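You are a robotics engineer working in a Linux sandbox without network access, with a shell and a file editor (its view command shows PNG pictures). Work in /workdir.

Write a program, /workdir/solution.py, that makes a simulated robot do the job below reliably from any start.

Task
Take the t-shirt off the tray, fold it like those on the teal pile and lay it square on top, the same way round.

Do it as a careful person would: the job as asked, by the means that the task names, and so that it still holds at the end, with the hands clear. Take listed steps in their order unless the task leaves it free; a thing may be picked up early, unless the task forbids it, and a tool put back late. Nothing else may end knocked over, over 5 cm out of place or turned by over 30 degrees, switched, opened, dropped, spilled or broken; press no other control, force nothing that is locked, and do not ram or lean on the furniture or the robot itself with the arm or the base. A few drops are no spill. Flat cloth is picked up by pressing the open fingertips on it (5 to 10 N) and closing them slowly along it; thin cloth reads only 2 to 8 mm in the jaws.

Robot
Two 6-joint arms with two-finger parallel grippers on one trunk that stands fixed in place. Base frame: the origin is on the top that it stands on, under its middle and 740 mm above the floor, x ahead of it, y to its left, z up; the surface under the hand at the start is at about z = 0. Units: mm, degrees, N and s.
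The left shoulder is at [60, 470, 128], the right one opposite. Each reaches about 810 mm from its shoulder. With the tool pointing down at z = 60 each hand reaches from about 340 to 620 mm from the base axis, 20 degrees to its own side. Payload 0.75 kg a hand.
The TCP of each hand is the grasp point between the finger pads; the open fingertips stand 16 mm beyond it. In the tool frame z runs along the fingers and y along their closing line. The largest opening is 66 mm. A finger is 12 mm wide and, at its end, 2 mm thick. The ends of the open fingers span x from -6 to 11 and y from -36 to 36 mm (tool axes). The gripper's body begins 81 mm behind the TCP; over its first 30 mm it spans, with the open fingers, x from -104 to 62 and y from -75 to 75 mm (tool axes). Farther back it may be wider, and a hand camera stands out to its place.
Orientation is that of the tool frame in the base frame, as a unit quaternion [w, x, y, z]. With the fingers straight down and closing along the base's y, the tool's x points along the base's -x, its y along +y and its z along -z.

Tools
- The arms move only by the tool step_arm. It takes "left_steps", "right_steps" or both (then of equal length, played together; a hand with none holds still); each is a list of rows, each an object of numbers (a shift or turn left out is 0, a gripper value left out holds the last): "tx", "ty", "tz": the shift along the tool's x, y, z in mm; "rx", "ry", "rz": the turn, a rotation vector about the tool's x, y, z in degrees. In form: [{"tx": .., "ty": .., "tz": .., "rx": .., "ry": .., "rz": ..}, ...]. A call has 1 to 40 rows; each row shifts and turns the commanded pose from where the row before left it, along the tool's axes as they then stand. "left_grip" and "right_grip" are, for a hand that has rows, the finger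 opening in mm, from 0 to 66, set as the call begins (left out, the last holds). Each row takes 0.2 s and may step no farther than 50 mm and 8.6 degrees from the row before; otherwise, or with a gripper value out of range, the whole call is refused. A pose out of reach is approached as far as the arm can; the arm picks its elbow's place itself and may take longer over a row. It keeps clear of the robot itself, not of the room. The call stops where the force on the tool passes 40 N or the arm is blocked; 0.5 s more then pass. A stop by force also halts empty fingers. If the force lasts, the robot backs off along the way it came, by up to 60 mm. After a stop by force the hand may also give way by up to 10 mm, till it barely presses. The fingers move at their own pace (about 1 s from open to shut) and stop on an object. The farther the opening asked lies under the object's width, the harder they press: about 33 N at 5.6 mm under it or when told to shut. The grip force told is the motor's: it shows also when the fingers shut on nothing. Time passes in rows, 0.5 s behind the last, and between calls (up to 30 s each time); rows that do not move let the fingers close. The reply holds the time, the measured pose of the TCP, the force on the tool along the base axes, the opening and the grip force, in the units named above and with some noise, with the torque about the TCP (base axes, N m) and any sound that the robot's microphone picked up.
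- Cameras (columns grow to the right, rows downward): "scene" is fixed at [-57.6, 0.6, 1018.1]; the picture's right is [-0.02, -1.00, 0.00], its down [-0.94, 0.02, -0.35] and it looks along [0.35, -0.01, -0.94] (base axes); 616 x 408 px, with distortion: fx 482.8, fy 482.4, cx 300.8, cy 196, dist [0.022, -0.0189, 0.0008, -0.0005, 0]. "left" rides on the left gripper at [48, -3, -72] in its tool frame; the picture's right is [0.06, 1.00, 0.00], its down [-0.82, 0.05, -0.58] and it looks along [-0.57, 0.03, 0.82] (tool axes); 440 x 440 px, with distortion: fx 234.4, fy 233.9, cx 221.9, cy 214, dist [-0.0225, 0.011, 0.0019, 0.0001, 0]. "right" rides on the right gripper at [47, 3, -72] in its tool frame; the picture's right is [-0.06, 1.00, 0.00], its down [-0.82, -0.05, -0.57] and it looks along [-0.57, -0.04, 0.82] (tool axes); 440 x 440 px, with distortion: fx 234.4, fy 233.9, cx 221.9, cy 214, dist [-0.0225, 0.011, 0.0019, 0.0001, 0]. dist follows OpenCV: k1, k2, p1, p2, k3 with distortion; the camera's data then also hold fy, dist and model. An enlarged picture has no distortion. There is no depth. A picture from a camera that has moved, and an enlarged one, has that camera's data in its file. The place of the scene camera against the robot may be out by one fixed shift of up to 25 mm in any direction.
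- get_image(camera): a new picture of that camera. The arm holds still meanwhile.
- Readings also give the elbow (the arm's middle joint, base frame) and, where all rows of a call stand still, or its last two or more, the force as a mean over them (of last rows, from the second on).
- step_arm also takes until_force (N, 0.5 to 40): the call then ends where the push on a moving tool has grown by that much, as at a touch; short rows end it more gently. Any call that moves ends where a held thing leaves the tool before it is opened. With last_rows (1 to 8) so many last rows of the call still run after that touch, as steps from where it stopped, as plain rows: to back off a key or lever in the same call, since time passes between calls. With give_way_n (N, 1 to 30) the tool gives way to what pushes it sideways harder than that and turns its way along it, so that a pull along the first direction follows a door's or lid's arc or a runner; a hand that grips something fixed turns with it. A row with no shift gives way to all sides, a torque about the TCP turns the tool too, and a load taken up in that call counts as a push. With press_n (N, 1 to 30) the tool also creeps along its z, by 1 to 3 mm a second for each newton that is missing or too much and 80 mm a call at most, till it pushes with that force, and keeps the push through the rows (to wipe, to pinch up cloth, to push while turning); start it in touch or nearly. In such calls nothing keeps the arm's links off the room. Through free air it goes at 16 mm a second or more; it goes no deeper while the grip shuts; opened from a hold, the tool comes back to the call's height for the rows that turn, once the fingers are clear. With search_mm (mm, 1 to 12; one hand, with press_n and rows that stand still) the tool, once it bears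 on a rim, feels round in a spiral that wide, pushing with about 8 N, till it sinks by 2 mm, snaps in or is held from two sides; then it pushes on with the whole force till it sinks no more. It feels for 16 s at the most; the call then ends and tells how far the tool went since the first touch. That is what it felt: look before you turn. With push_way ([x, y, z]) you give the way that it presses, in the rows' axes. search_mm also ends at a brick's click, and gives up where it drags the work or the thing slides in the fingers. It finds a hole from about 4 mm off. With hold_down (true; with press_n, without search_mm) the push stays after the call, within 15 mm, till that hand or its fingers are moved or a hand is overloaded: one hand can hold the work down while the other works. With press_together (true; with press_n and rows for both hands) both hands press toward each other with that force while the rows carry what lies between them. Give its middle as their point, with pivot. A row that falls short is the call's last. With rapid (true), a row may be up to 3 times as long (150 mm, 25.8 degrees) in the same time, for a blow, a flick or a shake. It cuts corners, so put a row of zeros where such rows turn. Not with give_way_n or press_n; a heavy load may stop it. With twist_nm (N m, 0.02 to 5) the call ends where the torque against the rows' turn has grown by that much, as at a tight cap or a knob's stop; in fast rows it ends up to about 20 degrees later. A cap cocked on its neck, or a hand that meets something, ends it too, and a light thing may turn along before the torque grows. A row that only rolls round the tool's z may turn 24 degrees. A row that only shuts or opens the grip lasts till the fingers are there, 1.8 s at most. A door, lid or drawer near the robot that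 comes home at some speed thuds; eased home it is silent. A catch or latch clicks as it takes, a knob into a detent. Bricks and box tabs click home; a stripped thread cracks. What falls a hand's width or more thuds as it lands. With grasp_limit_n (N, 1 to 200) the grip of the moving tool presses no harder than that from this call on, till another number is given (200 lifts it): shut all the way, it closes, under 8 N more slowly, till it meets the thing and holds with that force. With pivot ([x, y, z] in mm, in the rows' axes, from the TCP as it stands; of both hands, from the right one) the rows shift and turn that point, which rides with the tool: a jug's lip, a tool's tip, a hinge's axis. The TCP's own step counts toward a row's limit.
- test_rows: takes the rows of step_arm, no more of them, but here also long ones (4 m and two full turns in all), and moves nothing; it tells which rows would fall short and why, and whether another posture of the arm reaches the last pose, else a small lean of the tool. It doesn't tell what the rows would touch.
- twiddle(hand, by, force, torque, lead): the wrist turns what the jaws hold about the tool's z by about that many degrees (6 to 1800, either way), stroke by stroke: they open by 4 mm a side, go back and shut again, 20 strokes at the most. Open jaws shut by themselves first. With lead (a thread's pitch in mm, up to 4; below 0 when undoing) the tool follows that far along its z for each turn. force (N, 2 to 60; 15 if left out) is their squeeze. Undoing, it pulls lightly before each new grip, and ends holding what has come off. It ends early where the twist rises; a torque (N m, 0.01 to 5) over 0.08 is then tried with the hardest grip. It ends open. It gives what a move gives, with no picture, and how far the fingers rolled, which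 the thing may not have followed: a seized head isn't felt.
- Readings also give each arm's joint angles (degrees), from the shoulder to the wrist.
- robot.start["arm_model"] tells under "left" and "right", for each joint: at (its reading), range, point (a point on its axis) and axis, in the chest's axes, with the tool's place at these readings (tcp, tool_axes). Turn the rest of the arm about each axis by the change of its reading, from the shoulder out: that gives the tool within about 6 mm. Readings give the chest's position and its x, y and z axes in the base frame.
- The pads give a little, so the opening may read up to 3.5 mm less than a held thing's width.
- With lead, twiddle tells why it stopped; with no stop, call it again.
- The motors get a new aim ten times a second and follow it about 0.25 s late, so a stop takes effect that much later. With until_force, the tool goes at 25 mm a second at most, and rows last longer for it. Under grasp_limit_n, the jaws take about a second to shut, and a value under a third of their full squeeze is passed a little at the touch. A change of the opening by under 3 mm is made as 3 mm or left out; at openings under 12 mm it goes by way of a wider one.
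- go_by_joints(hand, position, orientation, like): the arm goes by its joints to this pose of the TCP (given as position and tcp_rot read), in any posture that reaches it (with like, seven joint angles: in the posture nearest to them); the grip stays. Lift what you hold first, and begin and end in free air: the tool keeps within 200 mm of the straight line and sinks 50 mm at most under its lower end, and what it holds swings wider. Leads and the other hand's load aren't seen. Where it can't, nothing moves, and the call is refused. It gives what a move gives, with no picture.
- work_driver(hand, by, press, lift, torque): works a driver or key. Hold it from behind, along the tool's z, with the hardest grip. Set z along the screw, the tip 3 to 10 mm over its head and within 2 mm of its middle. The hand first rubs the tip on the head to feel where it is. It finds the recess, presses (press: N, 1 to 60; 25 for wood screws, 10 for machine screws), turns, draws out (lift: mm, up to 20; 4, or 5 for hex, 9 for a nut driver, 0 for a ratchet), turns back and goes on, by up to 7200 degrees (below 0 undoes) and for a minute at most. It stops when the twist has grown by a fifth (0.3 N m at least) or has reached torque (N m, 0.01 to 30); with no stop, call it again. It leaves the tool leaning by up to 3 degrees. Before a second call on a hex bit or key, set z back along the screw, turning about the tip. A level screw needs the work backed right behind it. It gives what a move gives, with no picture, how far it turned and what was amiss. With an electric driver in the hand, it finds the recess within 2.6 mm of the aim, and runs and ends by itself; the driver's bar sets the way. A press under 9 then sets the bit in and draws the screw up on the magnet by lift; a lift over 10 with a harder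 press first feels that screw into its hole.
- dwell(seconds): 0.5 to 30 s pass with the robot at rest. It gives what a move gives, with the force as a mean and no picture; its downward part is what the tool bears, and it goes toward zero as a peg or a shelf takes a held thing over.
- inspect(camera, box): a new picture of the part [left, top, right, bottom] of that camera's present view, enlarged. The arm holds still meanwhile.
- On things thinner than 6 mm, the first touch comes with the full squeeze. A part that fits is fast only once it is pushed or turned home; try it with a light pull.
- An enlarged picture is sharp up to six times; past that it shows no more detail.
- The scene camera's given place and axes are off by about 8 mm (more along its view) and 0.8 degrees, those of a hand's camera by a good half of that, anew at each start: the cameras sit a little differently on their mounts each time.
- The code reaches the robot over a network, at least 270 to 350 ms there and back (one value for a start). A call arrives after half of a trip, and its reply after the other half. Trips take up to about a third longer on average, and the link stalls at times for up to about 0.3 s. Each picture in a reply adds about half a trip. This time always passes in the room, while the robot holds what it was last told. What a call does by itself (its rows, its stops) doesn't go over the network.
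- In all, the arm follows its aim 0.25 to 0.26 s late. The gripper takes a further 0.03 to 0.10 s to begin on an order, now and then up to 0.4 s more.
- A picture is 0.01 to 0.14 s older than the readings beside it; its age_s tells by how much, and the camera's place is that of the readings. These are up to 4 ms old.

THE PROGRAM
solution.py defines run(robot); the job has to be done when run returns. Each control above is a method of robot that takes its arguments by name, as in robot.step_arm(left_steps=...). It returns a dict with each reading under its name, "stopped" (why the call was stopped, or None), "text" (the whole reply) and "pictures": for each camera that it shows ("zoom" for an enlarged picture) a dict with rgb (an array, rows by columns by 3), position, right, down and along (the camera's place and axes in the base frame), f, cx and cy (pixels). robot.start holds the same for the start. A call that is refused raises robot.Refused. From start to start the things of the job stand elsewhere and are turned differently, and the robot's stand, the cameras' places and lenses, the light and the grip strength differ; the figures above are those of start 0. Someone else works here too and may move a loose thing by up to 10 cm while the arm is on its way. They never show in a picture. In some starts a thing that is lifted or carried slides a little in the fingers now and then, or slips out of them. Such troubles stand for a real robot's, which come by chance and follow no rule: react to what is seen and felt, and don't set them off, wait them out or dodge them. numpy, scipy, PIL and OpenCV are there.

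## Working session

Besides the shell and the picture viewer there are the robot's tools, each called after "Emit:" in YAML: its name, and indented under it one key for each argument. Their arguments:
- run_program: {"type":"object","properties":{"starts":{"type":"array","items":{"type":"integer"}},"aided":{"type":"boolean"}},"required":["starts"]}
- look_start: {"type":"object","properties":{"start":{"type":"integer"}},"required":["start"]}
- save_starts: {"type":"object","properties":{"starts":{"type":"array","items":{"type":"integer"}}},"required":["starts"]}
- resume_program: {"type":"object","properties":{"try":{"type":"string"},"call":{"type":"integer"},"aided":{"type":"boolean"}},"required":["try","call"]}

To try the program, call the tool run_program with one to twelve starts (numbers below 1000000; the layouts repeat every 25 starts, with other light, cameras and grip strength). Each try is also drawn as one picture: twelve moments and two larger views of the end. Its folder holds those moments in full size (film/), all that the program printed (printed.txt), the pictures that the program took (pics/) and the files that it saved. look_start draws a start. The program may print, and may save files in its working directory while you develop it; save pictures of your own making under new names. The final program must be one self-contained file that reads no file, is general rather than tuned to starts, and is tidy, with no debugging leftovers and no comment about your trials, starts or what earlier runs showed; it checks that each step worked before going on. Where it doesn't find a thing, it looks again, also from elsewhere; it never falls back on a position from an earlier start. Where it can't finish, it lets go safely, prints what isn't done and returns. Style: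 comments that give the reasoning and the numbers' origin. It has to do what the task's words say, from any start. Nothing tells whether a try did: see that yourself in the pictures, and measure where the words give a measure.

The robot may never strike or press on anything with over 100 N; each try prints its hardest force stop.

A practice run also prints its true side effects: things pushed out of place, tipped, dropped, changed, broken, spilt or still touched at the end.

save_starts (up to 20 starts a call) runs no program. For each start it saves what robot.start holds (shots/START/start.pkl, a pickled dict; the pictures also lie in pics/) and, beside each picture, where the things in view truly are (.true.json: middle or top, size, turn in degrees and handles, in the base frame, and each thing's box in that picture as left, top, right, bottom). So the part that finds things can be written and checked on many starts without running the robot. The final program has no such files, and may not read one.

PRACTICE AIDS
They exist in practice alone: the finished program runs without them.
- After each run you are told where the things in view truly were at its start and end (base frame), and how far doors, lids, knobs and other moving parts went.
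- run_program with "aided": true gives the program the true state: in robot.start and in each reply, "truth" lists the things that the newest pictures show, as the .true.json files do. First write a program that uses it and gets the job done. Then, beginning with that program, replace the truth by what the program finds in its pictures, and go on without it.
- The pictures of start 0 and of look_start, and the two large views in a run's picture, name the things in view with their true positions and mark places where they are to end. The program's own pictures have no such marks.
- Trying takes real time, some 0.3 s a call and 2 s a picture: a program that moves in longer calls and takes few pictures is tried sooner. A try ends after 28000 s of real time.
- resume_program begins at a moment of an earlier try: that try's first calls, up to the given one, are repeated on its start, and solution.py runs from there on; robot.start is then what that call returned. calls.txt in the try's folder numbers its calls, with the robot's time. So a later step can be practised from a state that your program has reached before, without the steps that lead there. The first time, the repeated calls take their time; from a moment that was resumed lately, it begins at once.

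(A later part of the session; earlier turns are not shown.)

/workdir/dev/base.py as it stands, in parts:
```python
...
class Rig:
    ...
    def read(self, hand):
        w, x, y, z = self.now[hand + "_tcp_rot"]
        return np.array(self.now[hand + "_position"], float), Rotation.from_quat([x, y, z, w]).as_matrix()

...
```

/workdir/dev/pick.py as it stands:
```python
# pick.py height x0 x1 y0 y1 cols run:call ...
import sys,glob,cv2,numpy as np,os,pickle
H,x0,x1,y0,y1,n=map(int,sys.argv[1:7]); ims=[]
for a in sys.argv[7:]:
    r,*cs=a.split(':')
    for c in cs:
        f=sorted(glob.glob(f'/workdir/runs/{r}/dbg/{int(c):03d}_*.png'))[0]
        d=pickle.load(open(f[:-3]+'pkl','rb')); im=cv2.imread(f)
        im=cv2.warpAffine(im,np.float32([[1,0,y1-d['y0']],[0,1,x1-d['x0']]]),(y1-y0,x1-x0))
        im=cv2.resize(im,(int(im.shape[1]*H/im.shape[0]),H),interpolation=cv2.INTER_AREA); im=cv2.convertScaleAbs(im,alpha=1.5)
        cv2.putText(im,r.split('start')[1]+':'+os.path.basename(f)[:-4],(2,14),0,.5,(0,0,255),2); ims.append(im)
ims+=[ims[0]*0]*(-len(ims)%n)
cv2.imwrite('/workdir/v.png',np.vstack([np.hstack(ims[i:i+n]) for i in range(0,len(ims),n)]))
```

View /workdir/v.png

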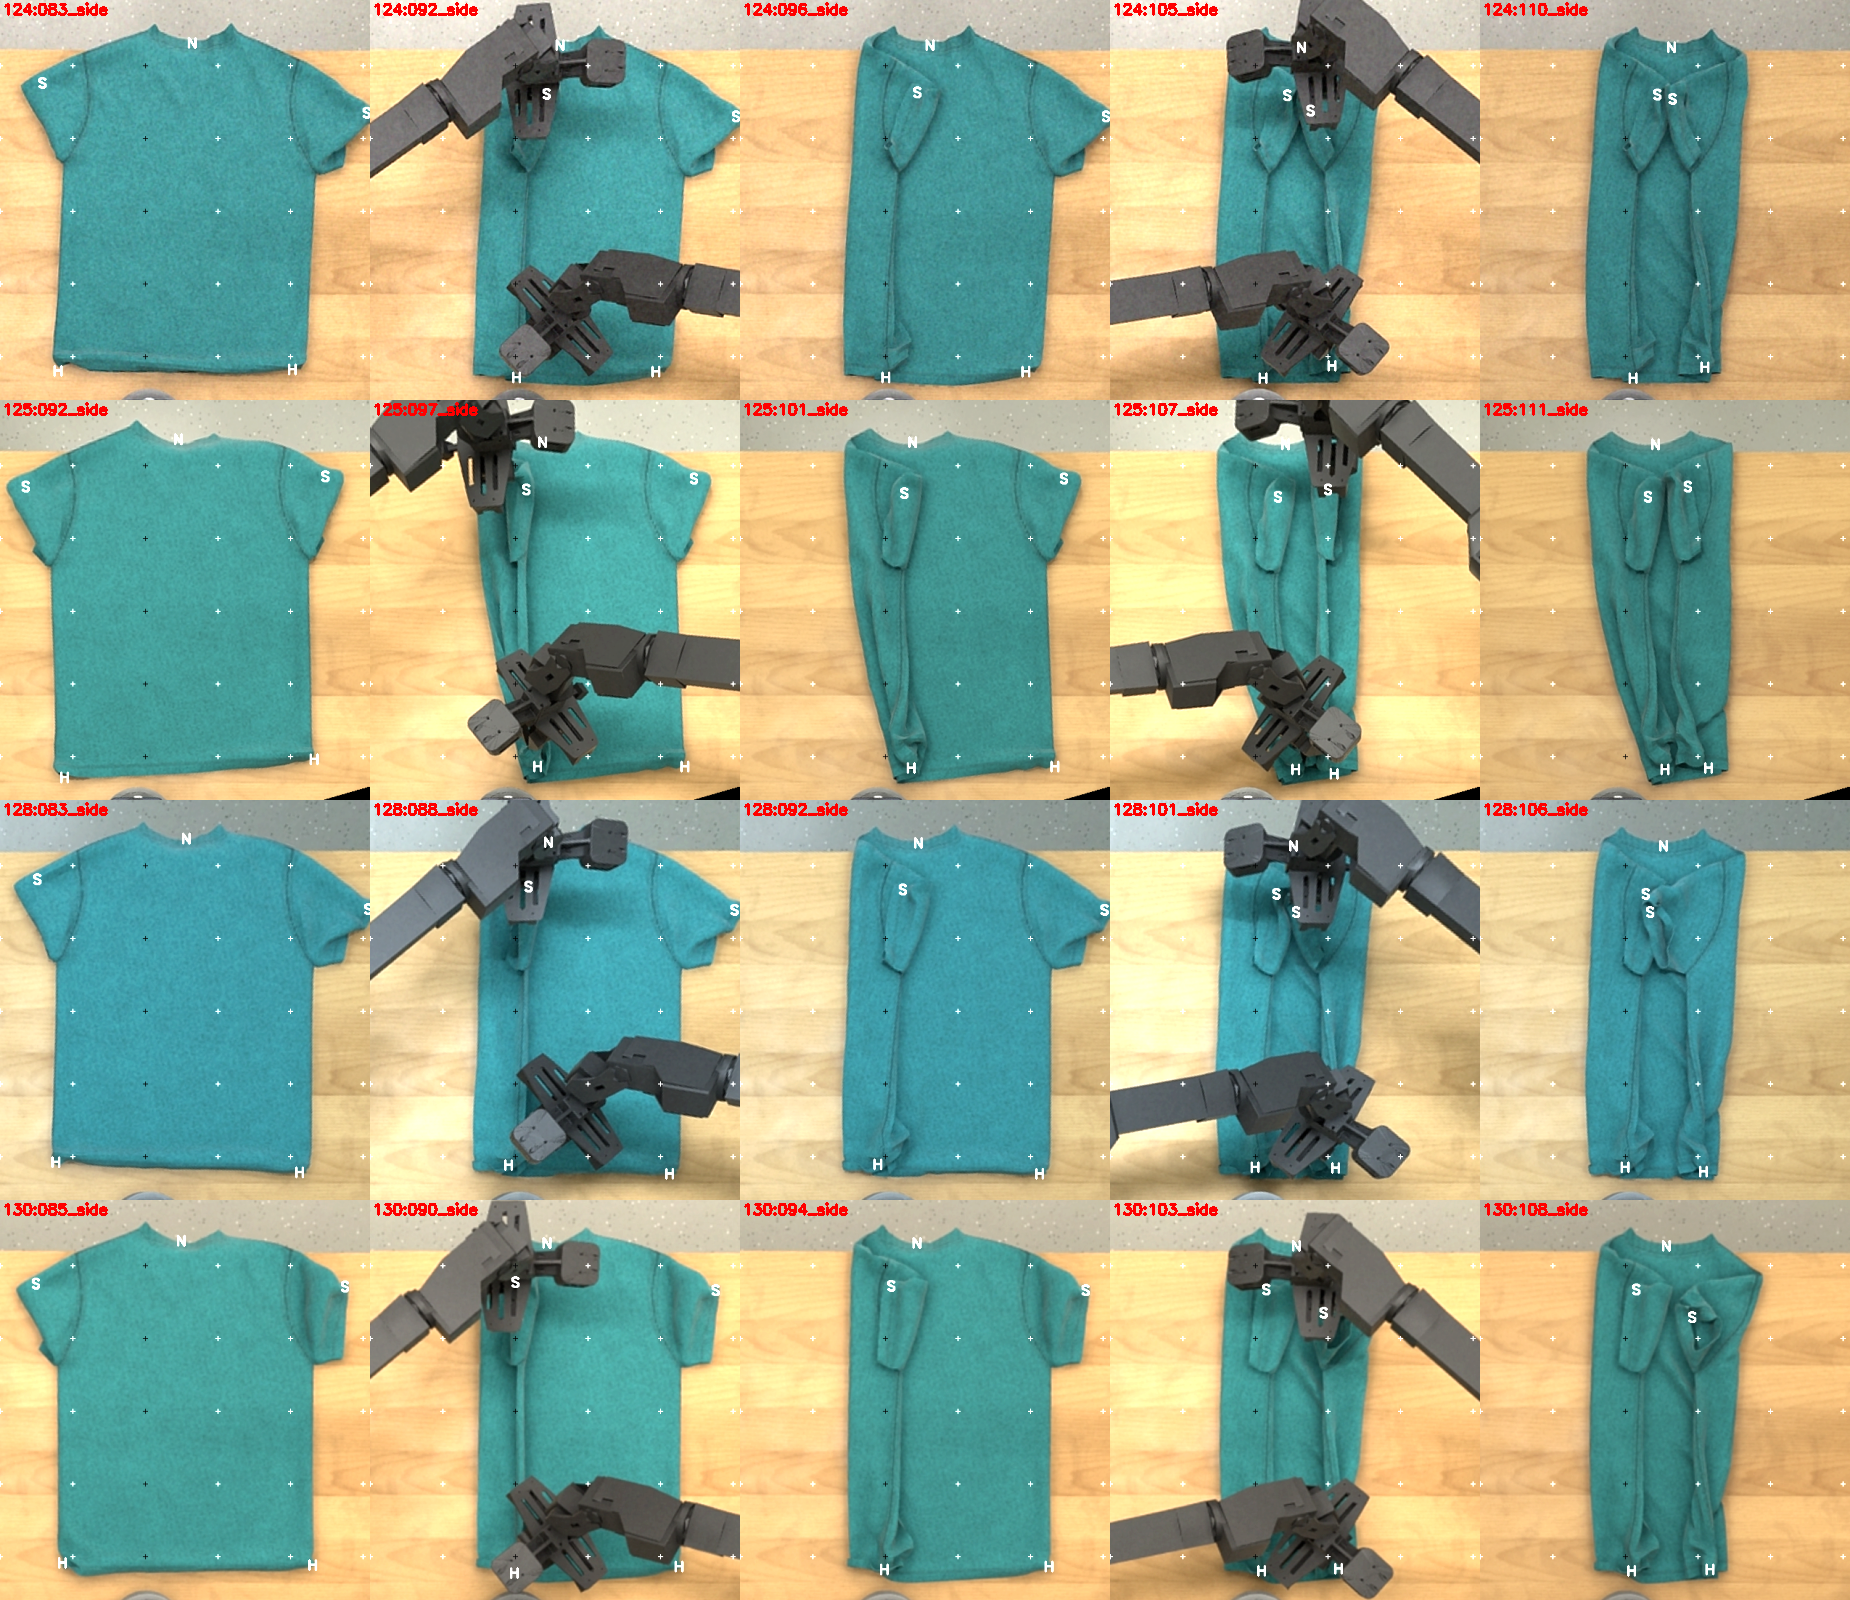

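```bash
cd /workdir; for s in 124 125 128 130 126; do echo == $s; awk '/side left/{p=1} /ROUND 1/{p=0} /hem \{/{p=0} p' runs/032_start$s/log.txt | sed -E 's/ [0-9]+r\]/]/; s/  +/ /g; s/\.[0-9]//g' | cut -c1-150 | grep -E 'g[0-9]/|side|excess'; done
```

```text
== 124
[83 210s] side left {'left': array([102, 223]), 'right': array([454, 162])}
[86 222s] l [466 161 9] F[-2 2 8] g1/25 r [106 111 9] F[-0 -5 8] g2/26
[87 226s] l [448 -11 30] F[-7 9 0] g1/26 r [105. -3 28] F[ 2 6 -0] g2/26
[88 226s] excess [113. 113. 113. 113. 113. 112. 111.] [10 6] [0. 0.]
[89 228s] l [449 -27 30] F[-9 13. 0] g1/26 r [103 -11 21] F[ 1 9 -1] g2/26
[90 228s] excess [109. 109. 110. 110. 110. 110. 110.] [5 4] [17 6]
[91 229s] l [448 -36 29. ] F[-10 13 0. ] g1/26 r [103 -16 22] F[ 2 8 -2] g2/26
[92 229s] excess [105. 105. 105. 105. 106. 106. 107.] [0 2] [26 11]
[96 239s] side right {'right': array([116, 236]), 'left': array([452, 154])}
[99 251s] l [ 90 -204 11] F[-2. 12 7] g2/26 r [ 426 -300 6] F[-2 -1 9] g3/26
[100 256s] l [100 -98 22] F[ 2 -13. -2. ] g2/26 r [ 440 -109 35] F[-9 -8 -0] g3/26
[101 256s] excess [103. 102. 101. 100. 99. 97. 94.] [ 10 -15] [0. 0.]
[102 257s] l [100 -97 22] F[ 2 -12 -2] g2/26 r [440 -93. 33] F[-9 -9 -1] g3/26
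[103 257s] excess [102. 101. 101. 100. 98. 96. 94.] [ 9 -15] [17 0. ]
[104 259s] l [100 -97 22] F[ 2. -10 -2] g2/26 r [440 -77 33] F[ -9 -10 -0] g3/26
[105 259s] excess [98. 98. 98. 98. 96. 95. 93.] [ 5. -16] [33 0. ]
[106 261s] l [100 -97 22] F[ 1 -9 -2. ] g2/26 r [440 -68 34] F[ -9 -11 -1] g3/26
== 125
[92 239s] side left {'left': array([ 94, 220]), 'right': array([461, 166])}
[95 256s] l [457 177 5] F[-5 3 8] g2/33 r [ 99 107 21] F[1 8 7] g3/5
[96 260s] l [464 13 35] F[-6 6 0] g2/33 r [100 -16. 43] F[3 6 1. ] g3/4
[97 260s] excess [95. 95. 93. 91. 88. 85. 81.] [ -1 -29] [0. 0.]
[101 269s] side right {'right': array([100, 212. ]), 'left': array([457, 167])}
[105 287s] l [ 109 -233 5] F[-1 14 8. ] g3/5 r [ 469 -257 9] F[ 0 -2 9] g2/33
[106 290s] l [105 -91. 31. ] F[ 2 -11 -1] g2/34 r [ 458 -109. 37] F[-10. -10. -0] g2/33
[107 290s] excess [96. 95. 95. 95. 95. 94. 93.] [ -5 -14] [0. 0.]
== 128
[83 200s] side left {'left': array([105, 223]), 'right': array([452, 166. ])}
[86 217s] l [465. 172 8] F[-4. 5. 7] g1/21 r [114 111 12] F[ 0 -5 8] g3/3
[87 220s] l [458 -1 33] F[-9 10 -0] g1/22 r [112. -7 37] F[1 5 0] g1/22
[88 220s] excess [104. 104. 104. 105. 104. 104. 104.] [0 0] [0. 0.]
[92 229s] side right {'right': array([128, 246]), 'left': array([462, 164])}
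[95 245s] l [ 100 -219 11] F[0 7. 9] g5/2 r [ 435 -302 6] F[ 0 -3 9] g3/22
[96 249s] l [ 99 -91 28] F[ 2 -11 -1] g3/22 r [434 -87 31] F[-8 -9 -0] g3/22
[97 249s] excess [107. 106. 104. 103. 102. 99. 97.] [ 11 -11. ] [0. 0.]
[98 251s] l [100 -90 27] F[ 2 -11 -0] g3/22 r [434 -68 32. ] F[-10 -10 -0] g3/22
[99 251s] excess [104. 103. 101. 100. 99. 97. 95.] [ 8 -13. ] [18 0. ]
[100 253s] l [100 -90 27] F[ 2 -8 -1] g3/22 r [435. -55. 30] F[ -9 -12 -1] g3/22
[101 253s] excess [100. 99. 97. 96. 95. 94. 92.] [ 3 -16. ] [32. 0.]
[102 255s] l [100 -90 27] F[ 2 -9. -1] g3/22 r [436 -49 30] F[-10 -13 -0] g3/22
[201 534s] side left {'left': array([ 99, 224]), 'right': array([454, 163])}
[204 548s] l [460 171 8] F[-7 5 8] g1/22 r [108 104 11] F[ 0. -2 10] g1/22
[205 551s] l [460. -5 32] F[-10 13 -0] g1/22 r [104 -11 34] F[3 5 0] g1/22
[206 551s] excess [ 98. 99. 100. 101. 102. 102. 101.] [-5 -2] [0. 0.]
[210 560s] side right {'right': array([110, 197]), 'left': array([456, 165])}
[214 577s] l [ 105 -229 11] F[ 4 -10 11] g4/5 r [ 449 -256 8] F[ 0 -0 8] g3/7
[215 580s] l [102 -93 27] F[ 3 -11 -0] g3/4 r [ 444 -138 32] F[-9. -7 -0] g3/6
[216 580s] excess [119. 115. 111. 107. 102. 99. 96.] [ 22 -16] [0. 0.]
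[217 582s] l [102 -92 26] F[ 3. -11 -1] g3/4 r [ 446 -114 31. ] F[-9 -9 -1] g3/6
[218 582s] excess [113. 110. 107. 103. 99. 97. 94.] [ 15 -17] [25. 0.]
[219 584s] l [102 -92 26] F[ 2 -10 -1] g3/4 r [446 -90. 30] F[-10 -10 -0] g3/6
[220 584s] excess [105. 103. 101. 99. 96. 94. 91.] [ 6. -17] [49 0. ]
[221 586s] l [102 -92 27] F[ 2 -8 -1] g3/4 r [446 -80 30] F[ -9 -10 -0] g3/6
== 130
[85 220s] side left {'left': array([101, 217]), 'right': array([459, 161])}
[88 237s] l [454 168 7] F[-4 2 8] g2/33 r [100 103. 12] F[ 0 -3 8] g3/5
[89 240s] l [467 5 35. ] F[-4 5 2. ] g2/33 r [100 -8 37] F[1 5 1. ] g2/32
[90 240s] excess [102. 102. 103. 103. 103. 104. 104.] [-2 1] [0. 0.]
[94 251s] side right {'right': array([125, 212]), 'left': array([459, 158])}
[97 266s] l [ 103 -214 12] F[-1 8 8] g3/5 r [ 440. -265 8] F[-1 -1 8] g2/33
[98 270s] l [ 100 -103 26. ] F[ 2 -12 -1] g3/4 r [ 438 -120 29] F[-10 -8 -1] g2/33
[99 270s] excess [116. 111. 109. 108. 105. 102. 99.] [ 18 -12] [0. 0.]
[100 272s] l [ 100 -103 26] F[ 2 -9 -0] g3/4 r [439 -95 28] F[ -9 -10 -0] g2/33
[101 272s] excess [109. 105. 103. 102. 100. 98. 95.] [ 10 -14] [25. 0.]
[102 274s] l [ 100 -103 26] F[ 2 -9 -1] g3/3 r [439 -78 27] F[-10 -10 -2] g2/34
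[103 274s] excess [101. 99. 98. 96. 93. 91. 90.] [ 3 -17] [42 0. ]
[104 276s] l [ 100 -103 27. ] F[ 2 -8 -2] g3/4 r [439 -73 28] F[-10 -12 0. ] g2/33
== 126
[84 206s] side left {'left': array([ 84, 203]), 'right': array([447, 163])}
[87 218s] l [464 161 5] F[-3 2 8] g1/29 r [104 104 3] F[-0 -9 8] g1/29
[88 221s] l [476 29 31] F[-4 5 0] g1/29 r [104 -12. 27] F[1 5 1] g1/30
[89 221s] excess [119. 119. 120. 120. 120. 119. 120.] [16. 16] [0. 0.]
[90 223s] l [477 4 30] F[ 1. -0 2] g1/28 r [105 -29 20. ] F[ 2 8 -1] g1/29
[91 223s] excess [114. 113. 113. 113. 113. 113. 113.] [10 8] [25. 16]
[92 225s] l [477 -12 29] F[-8 9 -0] g1/29 r [105 -33 20. ] F[ 2 8 -2] g1/28
[93 225s] excess [107. 108. 109. 110. 110. 110. 110.] [3 6] [42 20. ]
[94 227s] l [477 -18 29] F[-0 0 2] g1/28 r [105 -33 20. ] F[ 2 7 -2. ] g1/29
[98 236s] side right {'right': array([103, 214]), 'left': array([459, 151])}
[101 251s] l [ 102. -213. 8] F[-1 10 8] g3/29 r [ 461 -254 2] F[ 2 -0 7] g4/8
[102 255s] l [ 99 -110 20] F[ 2. -12 -1. ] g2/29 r [ 460 -110 27] F[-10 -9 -0] g4/7
[103 255s] excess [99. 98. 97. 96. 96. 95. 94.] [ 4 -13] [0. 0.]
[104 256s] l [ 99 -110 21. ] F[ 3 -11 -1] g2/29 r [ 459 -103 27] F[-10 -10 -1] g4/7
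[105 256s] excess [98. 97. 97. 96. 96. 95. 94.] [ 2 -13] [6 0. ]
[208 542s] side left {'left': array([ 98., 203.]), 'right': array([438, 162])}
[212 560s] l [453. 158. 5] F[-0 3 7] g5/3 r [113 111. 3] F[-0 -7 7] g2/9
[213 563s] l [460 26 31. ] F[-9 11 -0] g2/29 r [111 -5 27. ] F[1 5. 1] g2/8
[214 563s] excess [113. 114. 113. 112. 112. 112. 112.] [11. 7.] [0. 0.]
[215 565s] l [461. 9 25] F[ 5. -5 1] g2/29 r [111 -13. 20] F[ 3 7 -1] g2/7
[216 565s] excess [111. 111. 111. 110. 110. 110. 110.] [8 5. ] [17 7. ]
[217 567s] l [461 -3 26] F[ 4. -5. 2] g2/29 r [111 -18 20. ] F[ 2 8 -1] g2/8
[218 567s] excess [106. 107. 108. 108. 108. 108. 108.] [3 4. ] [31 12]
[219 568s] l [461 -10 31] F[-2 2 1] g2/29 r [111 -22 19] F[ 2 9 -2] g2/8
[223 577s] side right {'right': array([102. , 200]), 'left': array([455, 156])}
[227 594s] l [ 97 -215 8] F[-0 4 8] g3/10 r [ 452 -243 3] F[-0 -1. 8] g4/29
[228 597s] l [ 99 -99 21] F[ 3 -11 -2] g3/10 r [ 456. -129 29] F[-10 -8 0] g4/30
[229 597s] excess [93. 91. 91. 90. 89. 88. 84.] [ -7 -23. ] [0. 0.]
```

```bash
cd /workdir; for s in 124 127 131; do echo == $s; grep -B8 -A1 'TROUBLE fetch' runs/032_start$s/log.txt | sed -E 's/ [0-9]+r\]/]/; s/  +/ /g; s/\.[0-9]//g' | cut -c1-130; done; grep -B4 'TROUBLE halve' runs/032_start133/log.txt | cut -c1-400
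```

```text
== 124
[125 308s] l [286 396 326] F[-2 -1. 2] g66/0
[126 308s] aligned [ 1 -0 0] 05 132212
[127 313s] l [299 535 240. ] F[-3. -1 -3] g66/0
[127 313s] footprint [322 586] -0 [230 220]
[128 318s] l [324 741 20] F[0 1. 3] g66/0
[129 321s] l [324 741 12] F[1. 1 2] g66/0
[130 323s] l [324 741 8] F[0 1. 5] g65/0
[131 329s] l [322 325 7. ] F[ 0 -5 0] g66/0 stops so far: 1, the hardest at 40 N stopped in row 29 (left hand): the force on the t
[131 329s] TROUBLE fetch_pile stopped in row 29 (left hand): the force on the tool passed its limit at 40 N (the readings are from
[132 331s] l [323 328 6] F[ 1 -1 1] g40/0 r [ 303 -537 233] F[-0 0. -0] g39/0 stops so far: 1, the hardest at 40 N
--
[139 346s] l [285 402 326. ] F[-2 0 1. ] g66/0 stops so far: 1, the hardest at 40 N
[140 346s] aligned [ 4 -0 1] 07 130155
[141 351s] l [299 540 241] F[-3 -1 -2] g66/0 stops so far: 1, the hardest at 40 N
[141 351s] footprint [319. 218.] 0 [230. 208.]
[142 356s] l [321 377 19] F[ 0 -0 4] g66/0 stops so far: 1, the hardest at 40 N
[143 359s] l [322 377 13] F[ 1 -0 3] g66/0 stops so far: 1, the hardest at 40 N
[144 361s] l [322. 377 10. ] F[0 1. 4] g66/0 stops so far: 1, the hardest at 40 N
[145 362s] l [323 335 7. ] F[-0 -3 2] g66/0 stops so far: 2, the hardest at 40 N stopped in row 5 (left hand): the force on the to
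[145 362s] TROUBLE fetch_pile stopped in row 5 (left hand): the force on the tool passed its limit at 40 N (the readings are from 
[146 364s] l [322. 335 6] F[ 1. -0 4] g40/2 r [ 303 -537 233. ] F[ 0 -1. -0] g39/0 stops so far: 2, the hardest at 40 N
--
[153 380s] l [285 404. 328] F[-0 -0 4] g66/0 stops so far: 2, the hardest at 40 N
[154 380s] aligned [ 2 -0 -0] 0 128466
[155 384s] l [297 540 239] F[-5 -1 -4] g66/0 stops so far: 2, the hardest at 40 N
[155 384s] footprint [321 219] 2 [231 206]
[156 390s] l [317 377. 20] F[ 1 -0 4] g66/0 stops so far: 2, the hardest at 40 N
[157 392s] l [317 377 14] F[1. 0 4] g66/0 stops so far: 2, the hardest at 40 N
[158 394s] l [317 377 10] F[2 0. 4] g66/0 stops so far: 2, the hardest at 40 N
[159 396s] l [318 334 7. ] F[-0 -2. 0] g66/0 stops so far: 3, the hardest at 40 N stopped in row 5 (left hand): the force on the t
[159 396s] TROUBLE fetch_pile stopped in row 5 (left hand): the force on the tool passed its limit at 40 N (the readings are from 
[159 396s] TROUBLE fold_and_stack stopped in row 5 (left hand): the force on the tool passed its limit at 40 N (the readings are f
== 127
[120 302s] l [289 401 324] F[-1 -0 1] g65/0
[121 302s] aligned [ 2 -1. 1] 01 132621
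[122 307s] l [301 535 241] F[-0 -1 0. ] g65/0
[122 307s] footprint [318 589] -0 [230 219]
[123 313s] l [321 744 18] F[1. 1 4] g65/0
[124 315s] l [321 744 9] F[2 1 2] g65/0
[125 317s] l [320 744 5] F[2 2. 3] g65/0
[126 323s] l [320 409. 5] F[-3 -3 2] g65/0 stops so far: 1, the hardest at 40 N stopped in row 25 (left hand): the force on the to
[126 323s] TROUBLE fetch_pile stopped in row 25 (left hand): the force on the tool passed its limit at 40 N (the readings are from
[127 324s] l [321. 411 5] F[ 1 -0 -1] g40/0 r [ 301 -535 238] F[-0 0 -0] g40/0 stops so far: 1, the hardest at 40 N
== 131
[267 735s] aligned [ 1. -1 -0] 08 136085
[268 739s] l [298 537. 241] F[-1 -1 0. ] g65/0
[268 739s] footprint [329 574] -8 [226 207]
[269 745s] l [348 728 18] F[0 1 2] g65/0
[270 747s] l [348 728 10] F[0 1 3. ] g65/0
[271 749s] l [348 728. 5. ] F[-0 -0 3] g65/0
[272 751s] l [348 728. 4] F[-2 -2 6] g65/0
[273 758s] l [316 292 6] F[-2 0 0] g65/0 stops so far: 1, the hardest at 40 N stopped in row 30 (left hand): the force on the tool
[273 758s] TROUBLE fetch_pile stopped in row 30 (left hand): the force on the tool passed its limit at 40 N (the readings are from
[274 760s] l [317 292 5] F[0 1 0] g40/0 r [ 301 -538 234] F[1 0 2] g39/0 stops so far: 1, the hardest at 40 N
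--
[281 774s] l [284 399 325] F[-2 0 -1] g65/0 stops so far: 1, the hardest at 40 N
[282 774s] aligned [ 1 -1 -0] 02 135605
[283 778s] l [299 537 242. ] F[1. 0 2. ] g65/0 stops so far: 1, the hardest at 40 N
[283 778s] footprint [315 185] -2 [232 207]
[284 783s] l [321 340 19] F[ 0 -0 2] g65/0 stops so far: 1, the hardest at 40 N
[285 786s] l [321 341 13] F[ 1 -0 3] g65/0 stops so far: 1, the hardest at 40 N
[286 788s] l [321 340 8] F[-0 0 4] g65/0 stops so far: 1, the hardest at 40 N
[287 789s] l [320 330 7] F[-0 -0 0] g65/0 stops so far: 2, the hardest at 55 N stopped in row 4 (left hand): the force on the tool
[287 789s] TROUBLE fetch_pile stopped in row 4 (left hand): the force on the tool passed its limit at 55 N (the readings are from 
[288 791s] l [320 330 7] F[-0 0 0] g40/0 r [ 301 -538 234] F[-0 -0 0] g39/0 stops so far: 2, the hardest at 55 N
[107 277s 1756r]    l [301.  534.9 237.5] F[-5.1 -1.9 -5.8] g29.6/0 r [ 302.3 -537.8  229. ] F[ 2.1  0.  -3.8] g30.0/0
[108 277s 1757r] strip [[-96.0, 105.0], [-99.0, 101.0], [-98.0, 99.0], [-84.0, 90.0], [-59.0, 72.0]] [201.6 200.6 197.3 173.2 130.1]
[109 277s 1759r] hem {'left': np.float64(471.4066176806196), 'right': np.float64(474.3995053954626)}
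[110 283s 1766r]    l [ 89.4 -12.5  19.7] F[ 0.  -2.6  3.7] g35.7/0 r [  84.2 -113.2   16.4] F[1.3 0.3 2.2] g35.7/0 left hand out of reach, approached as far as the arm can: row 18 (row 18: the arm would meet the robot's body; short by 7.0 mm and 0.0 degrees)
[110 283s 1766r] TROUBLE halve an arm fell short of its way
[111 285s 1778r]    l [88.  -9.5 17.5] F[-1.   5.9 -0.4] g39.9/0 r [  84.7 -113.9   14.7] F[-1.1 -2.5  1.9] g39.9/0 left hand out of reach, approached as far as the arm can: row 1 (row 1: the arm would meet the robot's body; short by 7.0 mm and 0.0 degrees)
[111 285s 1778r] TROUBLE halve an arm fell short of its way
```

```bash
cd /workdir; ls runs/032_start124 runs/032_start124/film; sed -n '128,147p' runs/032_start124/calls.txt | cut -c1-200; grep -h 'footprint' runs/032_start*/log.txt | awk '{print}' | sed -E 's/ [0-9]+r\]/]/' | tr '\n' ';' | cut -c1-3000; grep -c 'passed its limit' runs/0*/log.txt | grep -v ':0'
```

```text
runs/032_start124:
calls.txt
dbg
film
film.png
log.txt
pics
printed.txt
solution.py

runs/032_start124/film:
00_0s.png
01_24s.png
02_47s.png
03_70s.png
04_95s.png
05_128s.png
06_170s.png
07_217s.png
08_276s.png
09_329s.png
10_389s.png
11_451s.png
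128 318.3 s step_arm
129 320.7 s step_arm
130 322.6 s step_arm
131 329.3 s step_arm
132 330.9 s step_arm
133 335.0 s step_arm
134 335.3 s get_image
135 337.7 s step_arm
136 338.0 s get_image
137 341.7 s step_arm
138 342.0 s get_image
139 346.3 s step_arm
140 346.6 s get_image
141 350.8 s step_arm
142 356.4 s step_arm
143 358.8 s step_arm
144 360.7 s step_arm
145 362.4 s step_arm
146 364.1 s step_arm
147 368.1 s step_arm
[34 63s] footprint [322.9 586.7] -0.7 [232.  221.4];[127 313s] footprint [322.8 586.2] -0.7 [230.3 220.5];[141 351s] footprint [319. 218.] 0.0 [230. 208.];[155 384s] footprint [321.9 219.3] 2.8 [231.8 206.6];[174 436s] footprint [316.2 588.9] -5.8 [227.4 213.7];[34 66s] footprint [322.5 587.5] 0.0 [233. 217.];[128 345s] footprint [323.2 584. ] 1.1 [237.1 206.9];[135 367s] footprint [319.  182.5] 0.0 [230. 211.];[147 403s] footprint [332.3 175.7] 2.5 [261.8 228.5];[162 442s] footprint [352.5 564. ] 0.0 [257. 210.];[34 60s] footprint [312.4 576.7] -0.7 [231.1 213.6];[127 312s] footprint [311.4 578.2] -0.7 [231.1 216.5];[134 334s] footprint [303.2 199.9] -0.8 [229.7 210. ];[147 375s] footprint [308.5 194.5] -1.6 [241.9 235.9];[171 444s] footprint [315.5 572.7] -7.1 [228.7 206.9];[251 650s] footprint [314.2 573.1] -7.5 [225.9 208.2];[258 672s] footprint [303.5 194.2] -2.3 [227.  210.9];[271 713s] footprint [311.7 190.9] -2.2 [243.3 204.8];[285 749s] footprint [327.7 567.6] -6.9 [243. 203.];[34 63s] footprint [318.8 588.7] -0.7 [230.3 217.5];[122 307s] footprint [318.9 589.7] -0.7 [230.1 219.4];[136 344s] footprint [322.5 303. ] 0.0 [231. 222.];[143 362s] footprint [322.  196.7] 2.3 [237.1 210.3];[155 397s] footprint [326.5 207. ] 2.2 [246.9 229.7];[170 435s] footprint [312.4 588.5] -2.2 [241.8 215.7];[34 63s] footprint [317. 584.] 0.0 [234. 212.];[123 314s] footprint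 [316.9 583.8] -0.4 [233.  212.8];[130 336s] footprint [313.4 196. ] 2.0 [237.9 211.4];[142 371s] footprint [316.1 194.8] -5.5 [253.3 259.6];[166 433s] footprint [313.3 577.7] -6.7 [229.4 206.5];[242 636s] footprint [313.3 577.3] -7.1 [229.7 207.1];[249 658s] footprint [317.9 190.8] 2.1 [234.9 210.8];[261 693s] footprint [324.3 198.8] 2.2 [249.8 226. ];[276 730s] footprint [318.2 584.1] -5.1 [243.5 226.7];[34 62s] footprint [318.9 589.3] -0.7 [228.2 222.5];[118 301s] footprint [318.9 590.3] -0.7 [228.2 222.6];[124 320s] footprint [319.3 206.1] 2.3 [231.5 211. ];[136 357s] footprint [324.2 201.6] 5.5 [246.1 255.7];[160 420s] footprint [312.5 586.6] -5.7 [225.5 216. ];[34 66s] footprint [320.8 583.2] -0.7 [228.2 216.5];[125 334s] footprint [320.3 584.3] -0.7 [227.3 218.5];[132 356s] footprint [311.  201.9] 0.5 [231.3 210.6];[144 393s] footprint [317.3 205. ] -3.4 [246.9 226.3];[159 431s] footprint [329.8 583.9] -12.1 [232.5 226.6];[34 65s] footprint [321. 586.] 0.0 [232. 212.];[121 315s] footprint [320.2 585.1] -1.0 [230.5 213.3];[128 338s] footprint [312. 189.] 0.0 [232. 210.];[141 375s] footprint [319.6 177.8] 2.0 [251.3 223.6];[166 440s] footprint [329.8 574.8] -7.5 [228.  206.1];[268 739s] footprint [329.6 574.9] -8.0 [226.8 207.6];[283 778s] footprint [315.1 185.9] -2.5 [232.4 207.1];[297 809s] footprint [315.1 185.8] -2.4 [232.2 208.1];[304 826s] footprint [314.1 166.8] 2.0 [234.9 208.7];[316 866s] footprint [324.7 168.5] 2.0 [256.4 211.7];[331 903s] footprint [328. 589.] -2.1 [249.2 215.1];[34 65s] footprint [317.5 585.5] 0.0 [233. 211.];[139 356s] footprint [317.2 585. ] -1.0 [230.4
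runs/015_start22/log.txt:1
runs/018_start22/log.txt:1
runs/021_start13/log.txt:2
runs/021_start3/log.txt:1
runs/021_start9/log.txt:1
runs/022_start21/log.txt:2
runs/025_start25/log.txt:2
runs/031_start113/log.txt:2
runs/032_start124/log.txt:7
runs/032_start127/log.txt:2
runs/032_start131/log.txt:4
```

View /workdir/runs/032_start124/film.png

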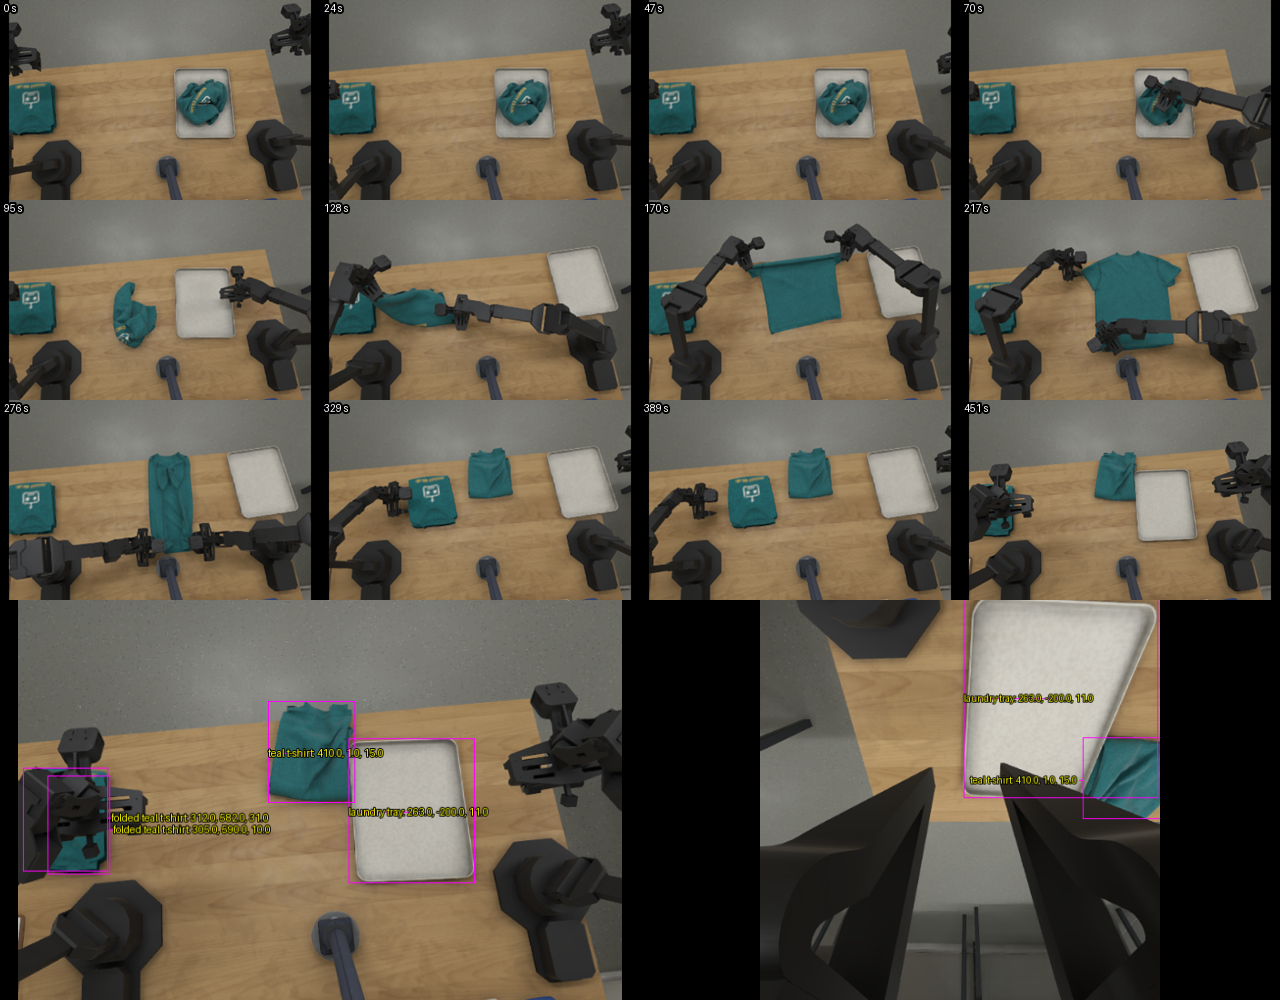

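```bash
cd /workdir; grep -h '] TS' runs/032_start133/log.txt runs/032_start126/log.txt runs/032_start132/log.txt| cut -c1-900; python3 - <<'E'
import json,glob
f=sorted(glob.glob('/workdir/shots/21/**/*left*.true.json',recursive=True))[0]
print(open(f).read()[:1500])
E
```

```text
[150 393s 2323r] TS [{'name': 'teal t-shirt', 'centre': [323.0, 197.0, 58.0], 'corners': [[427.0, 104.0, 50.0], [425.0, 302.0, 61.0], [206.0, 280.0, 62.0], [220.0, 92.0, 54.0]], 'top_z': 84.0, 'own_corners': [[207.0, 134.0, 43.0], [253.0, 262.0, 54.0], [267.0, 242.0, 72.0], [262.0, 140.0, 56.0]], 'lies_open': 0.27, 'neck': [209.0, 204.0, 44.0]}] [([313.0, 197.0, 31.0], 91.0), ([305.0, 195.0, 10.0], 90.0)]
[147 375s 2195r] TS [{'name': 'teal t-shirt', 'centre': [313.0, 201.0, 55.0], 'corners': [[428.0, 300.0, 53.0], [215.0, 310.0, 43.0], [194.0, 91.0, 39.0], [411.0, 98.0, 61.0]], 'top_z': 80.0, 'own_corners': [[201.0, 103.0, 43.0], [247.0, 279.0, 46.0], [265.0, 248.0, 67.0], [249.0, 159.0, 60.0]], 'lies_open': 0.3, 'neck': [198.0, 219.0, 43.0]}] [([307.0, 202.0, 31.0], 89.0), ([301.0, 201.0, 10.0], 89.0)]
[271 713s 3548r] TS [{'name': 'teal t-shirt', 'centre': [324.0, 191.0, 61.0], 'corners': [[432.0, 283.0, 55.0], [217.0, 290.0, 49.0], [211.0, 108.0, 48.0], [424.0, 102.0, 62.0]], 'top_z': 91.0, 'own_corners': [[242.0, 156.0, 50.0], [236.0, 253.0, 58.0], [290.0, 252.0, 60.0], [263.0, 121.0, 61.0]], 'lies_open': 0.24, 'neck': [218.0, 207.0, 43.0]}] [([307.0, 196.0, 31.0], 88.0), ([302.0, 196.0, 10.0], 88.0)]
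[159 424s 2684r] TS [{'name': 'teal t-shirt', 'centre': [328.0, 199.0, 56.0], 'corners': [[427.0, 96.0, 59.0], [438.0, 295.0, 64.0], [215.0, 290.0, 59.0], [204.0, 98.0, 44.0]], 'top_z': 81.0, 'own_corners': [[194.0, 125.0, 54.0], [209.0, 275.0, 52.0], [302.0, 226.0, 53.0], [274.0, 189.0, 68.0]], 'lies_open': 0.28, 'neck': [218.0, 230.0, 63.0]}] [([315.0, 200.0, 31.0], 92.0), ([304.0, 197.0, 10.0], 92.0)]
{"time_s": 0.0, "things": [{"name": "teal t-shirt", "centre": [262.0, -160.0, 32.0], "corners": [[380.0, -185.0, 14.0], [214.0, -50.0, 26.0], [160.0, -209.0, 6.0], [353.0, -252.0, 11.0]], "top_z": 97.0, "own_corners": [[372.0, -182.0, 6.0], [247.0, -101.0, 5.0], [253.0, -119.0, 24.0], [316.0, -230.0, 5.0]], "lies_open": 0.21, "neck": [190.0, -157.0, 9.0]}, {"name": "folded teal t-shirt", "centre": [321.0, 583.0, 31.0], "size": [215.0, 244.0, 21.0], "yaw": 91.0, "tilt": 0, "foot_top_z": [21.0, 41.0], "box": [220, 20, 379, 194]}, {"name": "folded teal t-shirt", "centre": [313.0, 578.0, 10.0], "size": [215.0, 244.0, 21.0], "yaw": 89.0, "tilt": 0, "foot_top_z": [-2.0, 22.0], "box": [214, 12, 342, 175]}, {"name": "laundry tray", "centre": [259.0, -161.0, 11.0], "size": [260.0, 330.0, 22.0], "yaw": 105.0, "tilt": 0, "foot_top_z": [0.0, 22.0]}]}
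```

```bash
cd /workdir; python3 - <<'E'
import cv2,numpy as np,glob
ims=[]
for s in (133,132,130,127,126,131):
    f=cv2.imread(f'/workdir/runs/032_start{s}/film.png'); ims.append(f[600:1000,0:640])
cv2.imwrite('v.png',np.vstack([np.hstack(ims[:3]),np.hstack(ims[3:])]))
print(sorted(glob.glob('/workdir/runs/032_start133/pics/*.png'))[-14:])
E
```

```text
['/workdir/runs/032_start133/pics/146_zoom.png', '/workdir/runs/032_start133/pics/157_zoom.png', '/workdir/runs/032_start133/pics/158_scene.png', '/workdir/runs/032_start133/pics/160_left.png', '/workdir/runs/032_start133/pics/162_left.png', '/workdir/runs/032_start133/pics/164_left.png', '/workdir/runs/032_start133/pics/172_zoom.png', '/workdir/runs/032_start133/pics/173_zoom.png', '/workdir/runs/032_start133/pics/187_zoom.png', '/workdir/runs/032_start133/pics/195_scene.png', '/workdir/runs/032_start133/pics/197_left.png', '/workdir/runs/032_start133/pics/199_left.png', '/workdir/runs/032_start133/pics/201_left.png', '/workdir/runs/032_start133/pics/209_zoom.png']
```

```bash
cd /workdir; python3 - <<'E'
import cv2,numpy as np,glob
ims=[]
for s in (133,132,130,127,126,131,128,134):
    fs=sorted(glob.glob(f'/workdir/runs/032_start{s}/pics/*_left.png'))
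    ims.append(cv2.convertScaleAbs(cv2.imread(fs[-1]),alpha=1.5)); cv2.putText(ims[-1],str(s),(5,430),0,1,(0,0,255),2)
f=sorted(glob.glob(f'/workdir/runs/032_start133/pics/*_left.png'))
cv2.imwrite('v.png',np.vstack([np.hstack(ims[:4]),np.hstack(ims[4:])]))
E
```

```text
(no output)
```

View /workdir/v.png

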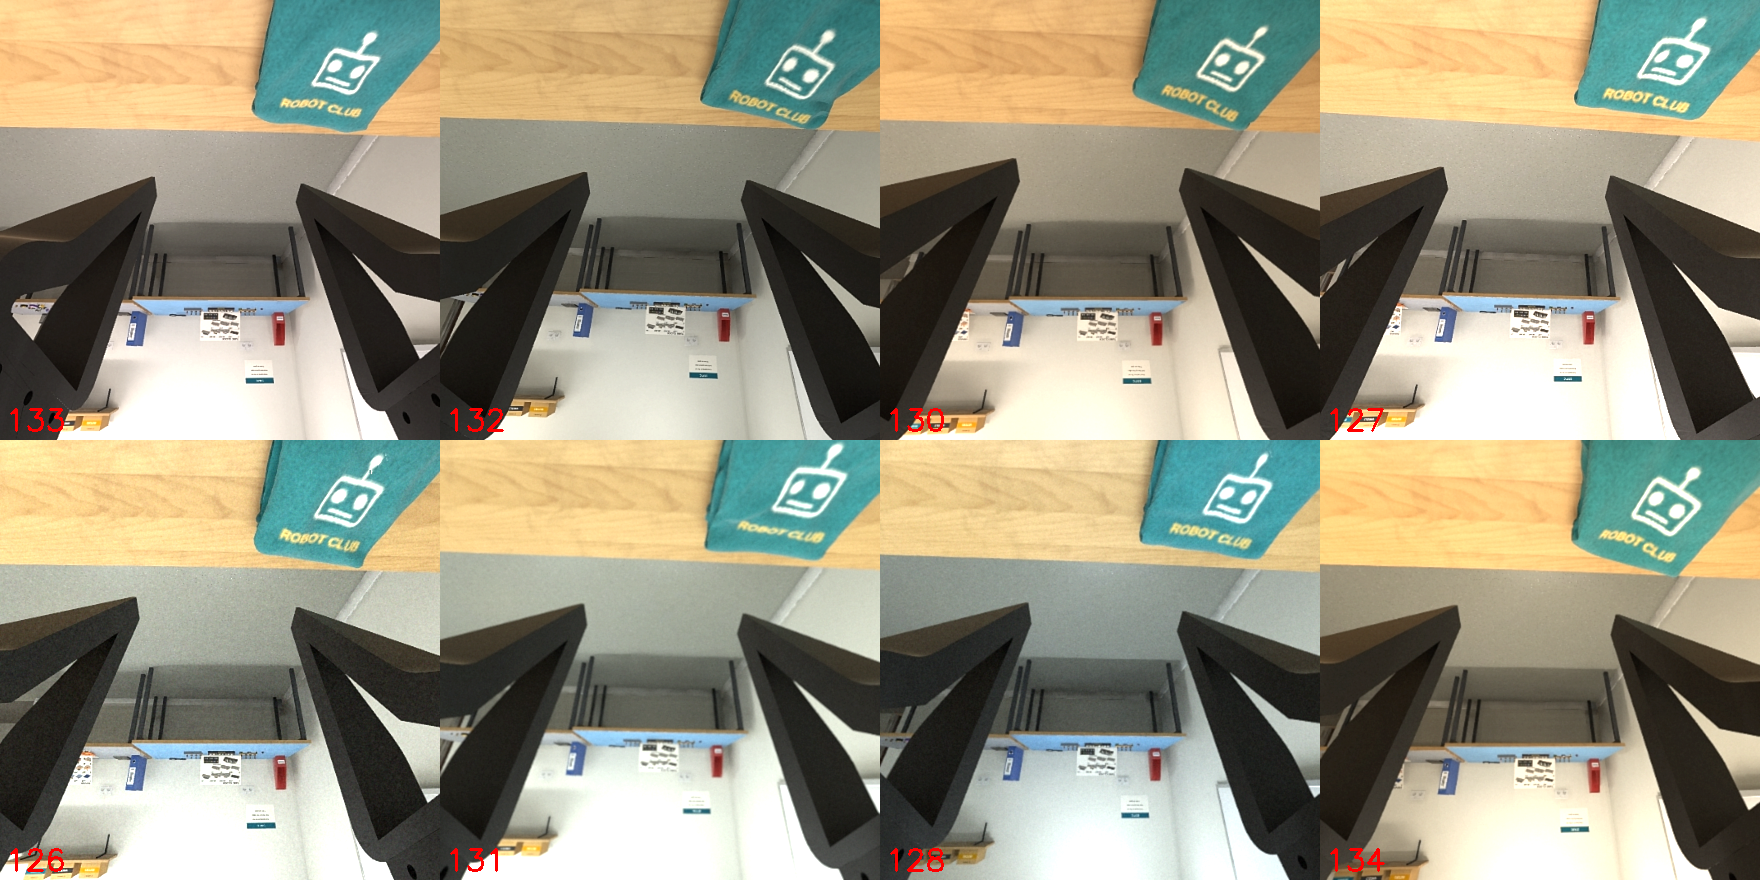

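```bash
cd /workdir; for s in 124 125 126 127 128 129 130 131 132 133 134 135; do echo == $s; awk '/side left/{p=1;n=0} /excess/{p=0} p&&/ r \[/{print} /strip/{print}' runs/032_start$s/log.txt | sed -E 's/^\[[0-9]* [0-9]*s [0-9]*r\] *l .* r \[/r [/; s/  +/ /g; s/\.[0-9]//g; s/^.*strip//' | cut -c1-70 | tr '\n' '|' ; echo; done; python3 dev/pick.py 420 50 330 -130 160 4 032_start125:101 032_start134:92 032_start128:92 032_start124:96 032_start125:111 032_start134:109 032_start128:106 032_start124:110 2>&1 | tail -1; ls runs/032_start134/dbg | grep side.png
```

```text
== 124
r [108 107 10] F[-0 1 5] g34/0|r [108 109. 10] F[-1 -7 9] g34/0|r [106 111 9] F[-0 -5 8] g2/26|r [105. -3 28] F[ 2 6 -0] g2/26| [[-103, 99], [-106, 96], [-108, 97], [-107, 87], [-100, 82]] [202 201|
== 125
r [ 96 110 22. ] F[-0 2 11] g34/0|r [ 96 109 21] F[ 0 11 9] g34/0|r [ 99 107 21] F[1 8 7] g3/5|r [100 -16. 43] F[3 6 1. ] g3/4| [[-95, 104], [-92, 98], [-86, 97], [-66, 92], [-39, 86]] [199 189 182|
== 126
r [103 98 8] F[1. 1 2] g33/0|r [103 102 3] F[-1 -9 8] g33/0|r [104 104 3] F[-0 -9 8] g1/29|r [104 -12. 27] F[1 5 1] g1/30| [[-99, 109], [-104, 100], [-107, 99], [-105, 92], [-97, 77]] [207 204|r [116 104 9] F[1. 2 3] g34/0|r [114 108 3] F[-1 -9 7. ] g34/0|r [114 108 3] F[-1 -9 8] g34/0|r [113 111. 3] F[-0 -7 7] g2/9|r [111 -5 27. ] F[1 5. 1] g2/8| [[-97, 106], [-99, 96], [-102, 92], [-101, 81], [-94, 78]] [203 195 1|
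== 127
r [116 109 12] F[1 1 5] g34/1|r [116 110 12] F[-1 -4 7] g34/0|r [115 111 12] F[-1 -3 8] g5/3|r [116 -8 39] F[ 2 6 -1] g2/27| [[-103, 103], [-102, 99], [-99, 99], [-91, 94], [-67, 82]] [206 200 1|
== 128
r [113 109 13. ] F[0 1 4] g33/0|r [114 110 12] F[ 0. -4 8] g33/0|r [114 111 12] F[ 0 -5 8] g3/3|r [112. -7 37] F[1 5 0] g1/22| [[-96, 108], [-101, 100], [-104, 97], [-107, 85], [-102, 79]] [204. 2|r [107 101 13. ] F[1 1 4] g34/0|r [107 102 12] F[-0 -5 9] g34/0|r [108 104 11] F[ 0. -2 10] g1/22|r [104 -11 34] F[3 5 0] g1/22| [[-89, 117], [-96, 106], [-101, 96], [-100, 88], [-96, 78]] [206. 202|
== 129
r [109 105 12. ] F[0 2 3] g33/0|r [109 108 11] F[ 0 -6 9. ] g33/0|r [107 109 11] F[-1 -5 8] g2/33|r [109 -11 37] F[ 2 7 -0] g2/33| [[-98, 107], [-103, 99], [-109, 90], [-109, 83], [-104, 74]] [205 201|
== 130
r [102 99 13] F[0 2. 3] g33/0|r [102 101 12] F[-0 -6 7] g33/0|r [100 103. 12] F[ 0 -3 8] g3/5|r [100 -8 37] F[1 5 1. ] g2/32| [[-93, 120], [-98, 113], [-102, 97], [-102, 87], [-97, 83]] [213. 211|
== 131
r [102 102 14] F[1 1 6] g34/0|r [102 103 14] F[-1 -4 8] g34/0|r [103 105. 14] F[-1 -7 7] g4/8|r [103 -12 37] F[2 6 0] g4/7| [[-94, 121], [-93, 109], [-89, 100], [-78, 92], [-60, 83]] [215 202. |r [107 104 15. ] F[0 1 7] g34/0|r [107 104 14] F[-0 -1. 9] g34/0|r [108 105. 14] F[1 6 9] g3/5|r [107. -11 38] F[ 3 7 -0] g1/32| [[-88, 102], [-90, 104], [-90, 108], [-92, 110], [-83, 112]] [190 193|
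== 132
r [ 99 102 11] F[1 1 2] g34/0|r [ 99 107 4] F[ -0 -10 7] g34/0|r [100. 109 4] F[ 1 -5. 9] g1/32|r [92 -9 29] F[1 3 0] g1/31| [[-98, 111], [-100, 102], [-102, 97], [-102, 90], [-100, 82]] [208 20|
== 133
r [97 99 11] F[0. 1 2] g34/0|r [ 97. 104 3] F[ 0 -8 9. ] g34/0|r [ 96 104 3] F[-0 -6 8] g34/0|r [ 96 107. 3] F[-0 -4 8] g3/9|r [100 -8 32] F[ 1 5 -0] g3/9| [[-96, 105], [-99, 101], [-98, 99], [-84, 90], [-59, 72]] [201 200 19|
== 134
r [103 103 10] F[-0 2 4] g33/0|r [104. 106 8] F[-1 -7 8] g33/0|r [103 107 8] F[-1 -6 8] g4/12|r [106. -1 28] F[1 6 0] g3/11| [[-100, 100], [-101, 96], [-96, 94], [-78, 87], [-50, 77]] [200 197 1|
== 135
r [108 99 10. ] F[1 1 3. ] g34/0|r [107 103 3] F[ -0 -10 7] g34/0|r [106 107 2] F[-1 -8 8] g1/20|r [101 -11 30] F[1 4 0] g1/19| [[-92, 115], [-99, 110], [-100, 96], [-97, 83], [-91, 70]] [207. 208 |
IndexError: list index out of range
083_side.png
088_side.png
090_side.png
094_side.png
100_side.png
102_side.png
104_side.png
109_side.png
110_side.png
```

```bash
cd /workdir; python3 dev/pick.py 420 50 330 -130 160 4 032_start125:101 032_start134:94 032_start128:92 032_start124:96 032_start125:111 032_start134:109 032_start128:106 032_start124:110 032_start127:92 032_start133:94 032_start131:92 032_start129:92 2>&1 | tail -1; ls runs/032_start133/dbg | grep side.png | tr '\n' ' '
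```

```text
084_side.png 090_side.png 094_side.png 100_side.png 102_side.png 104_side.png 108_side.png 109_side.png 114_side.png 
```

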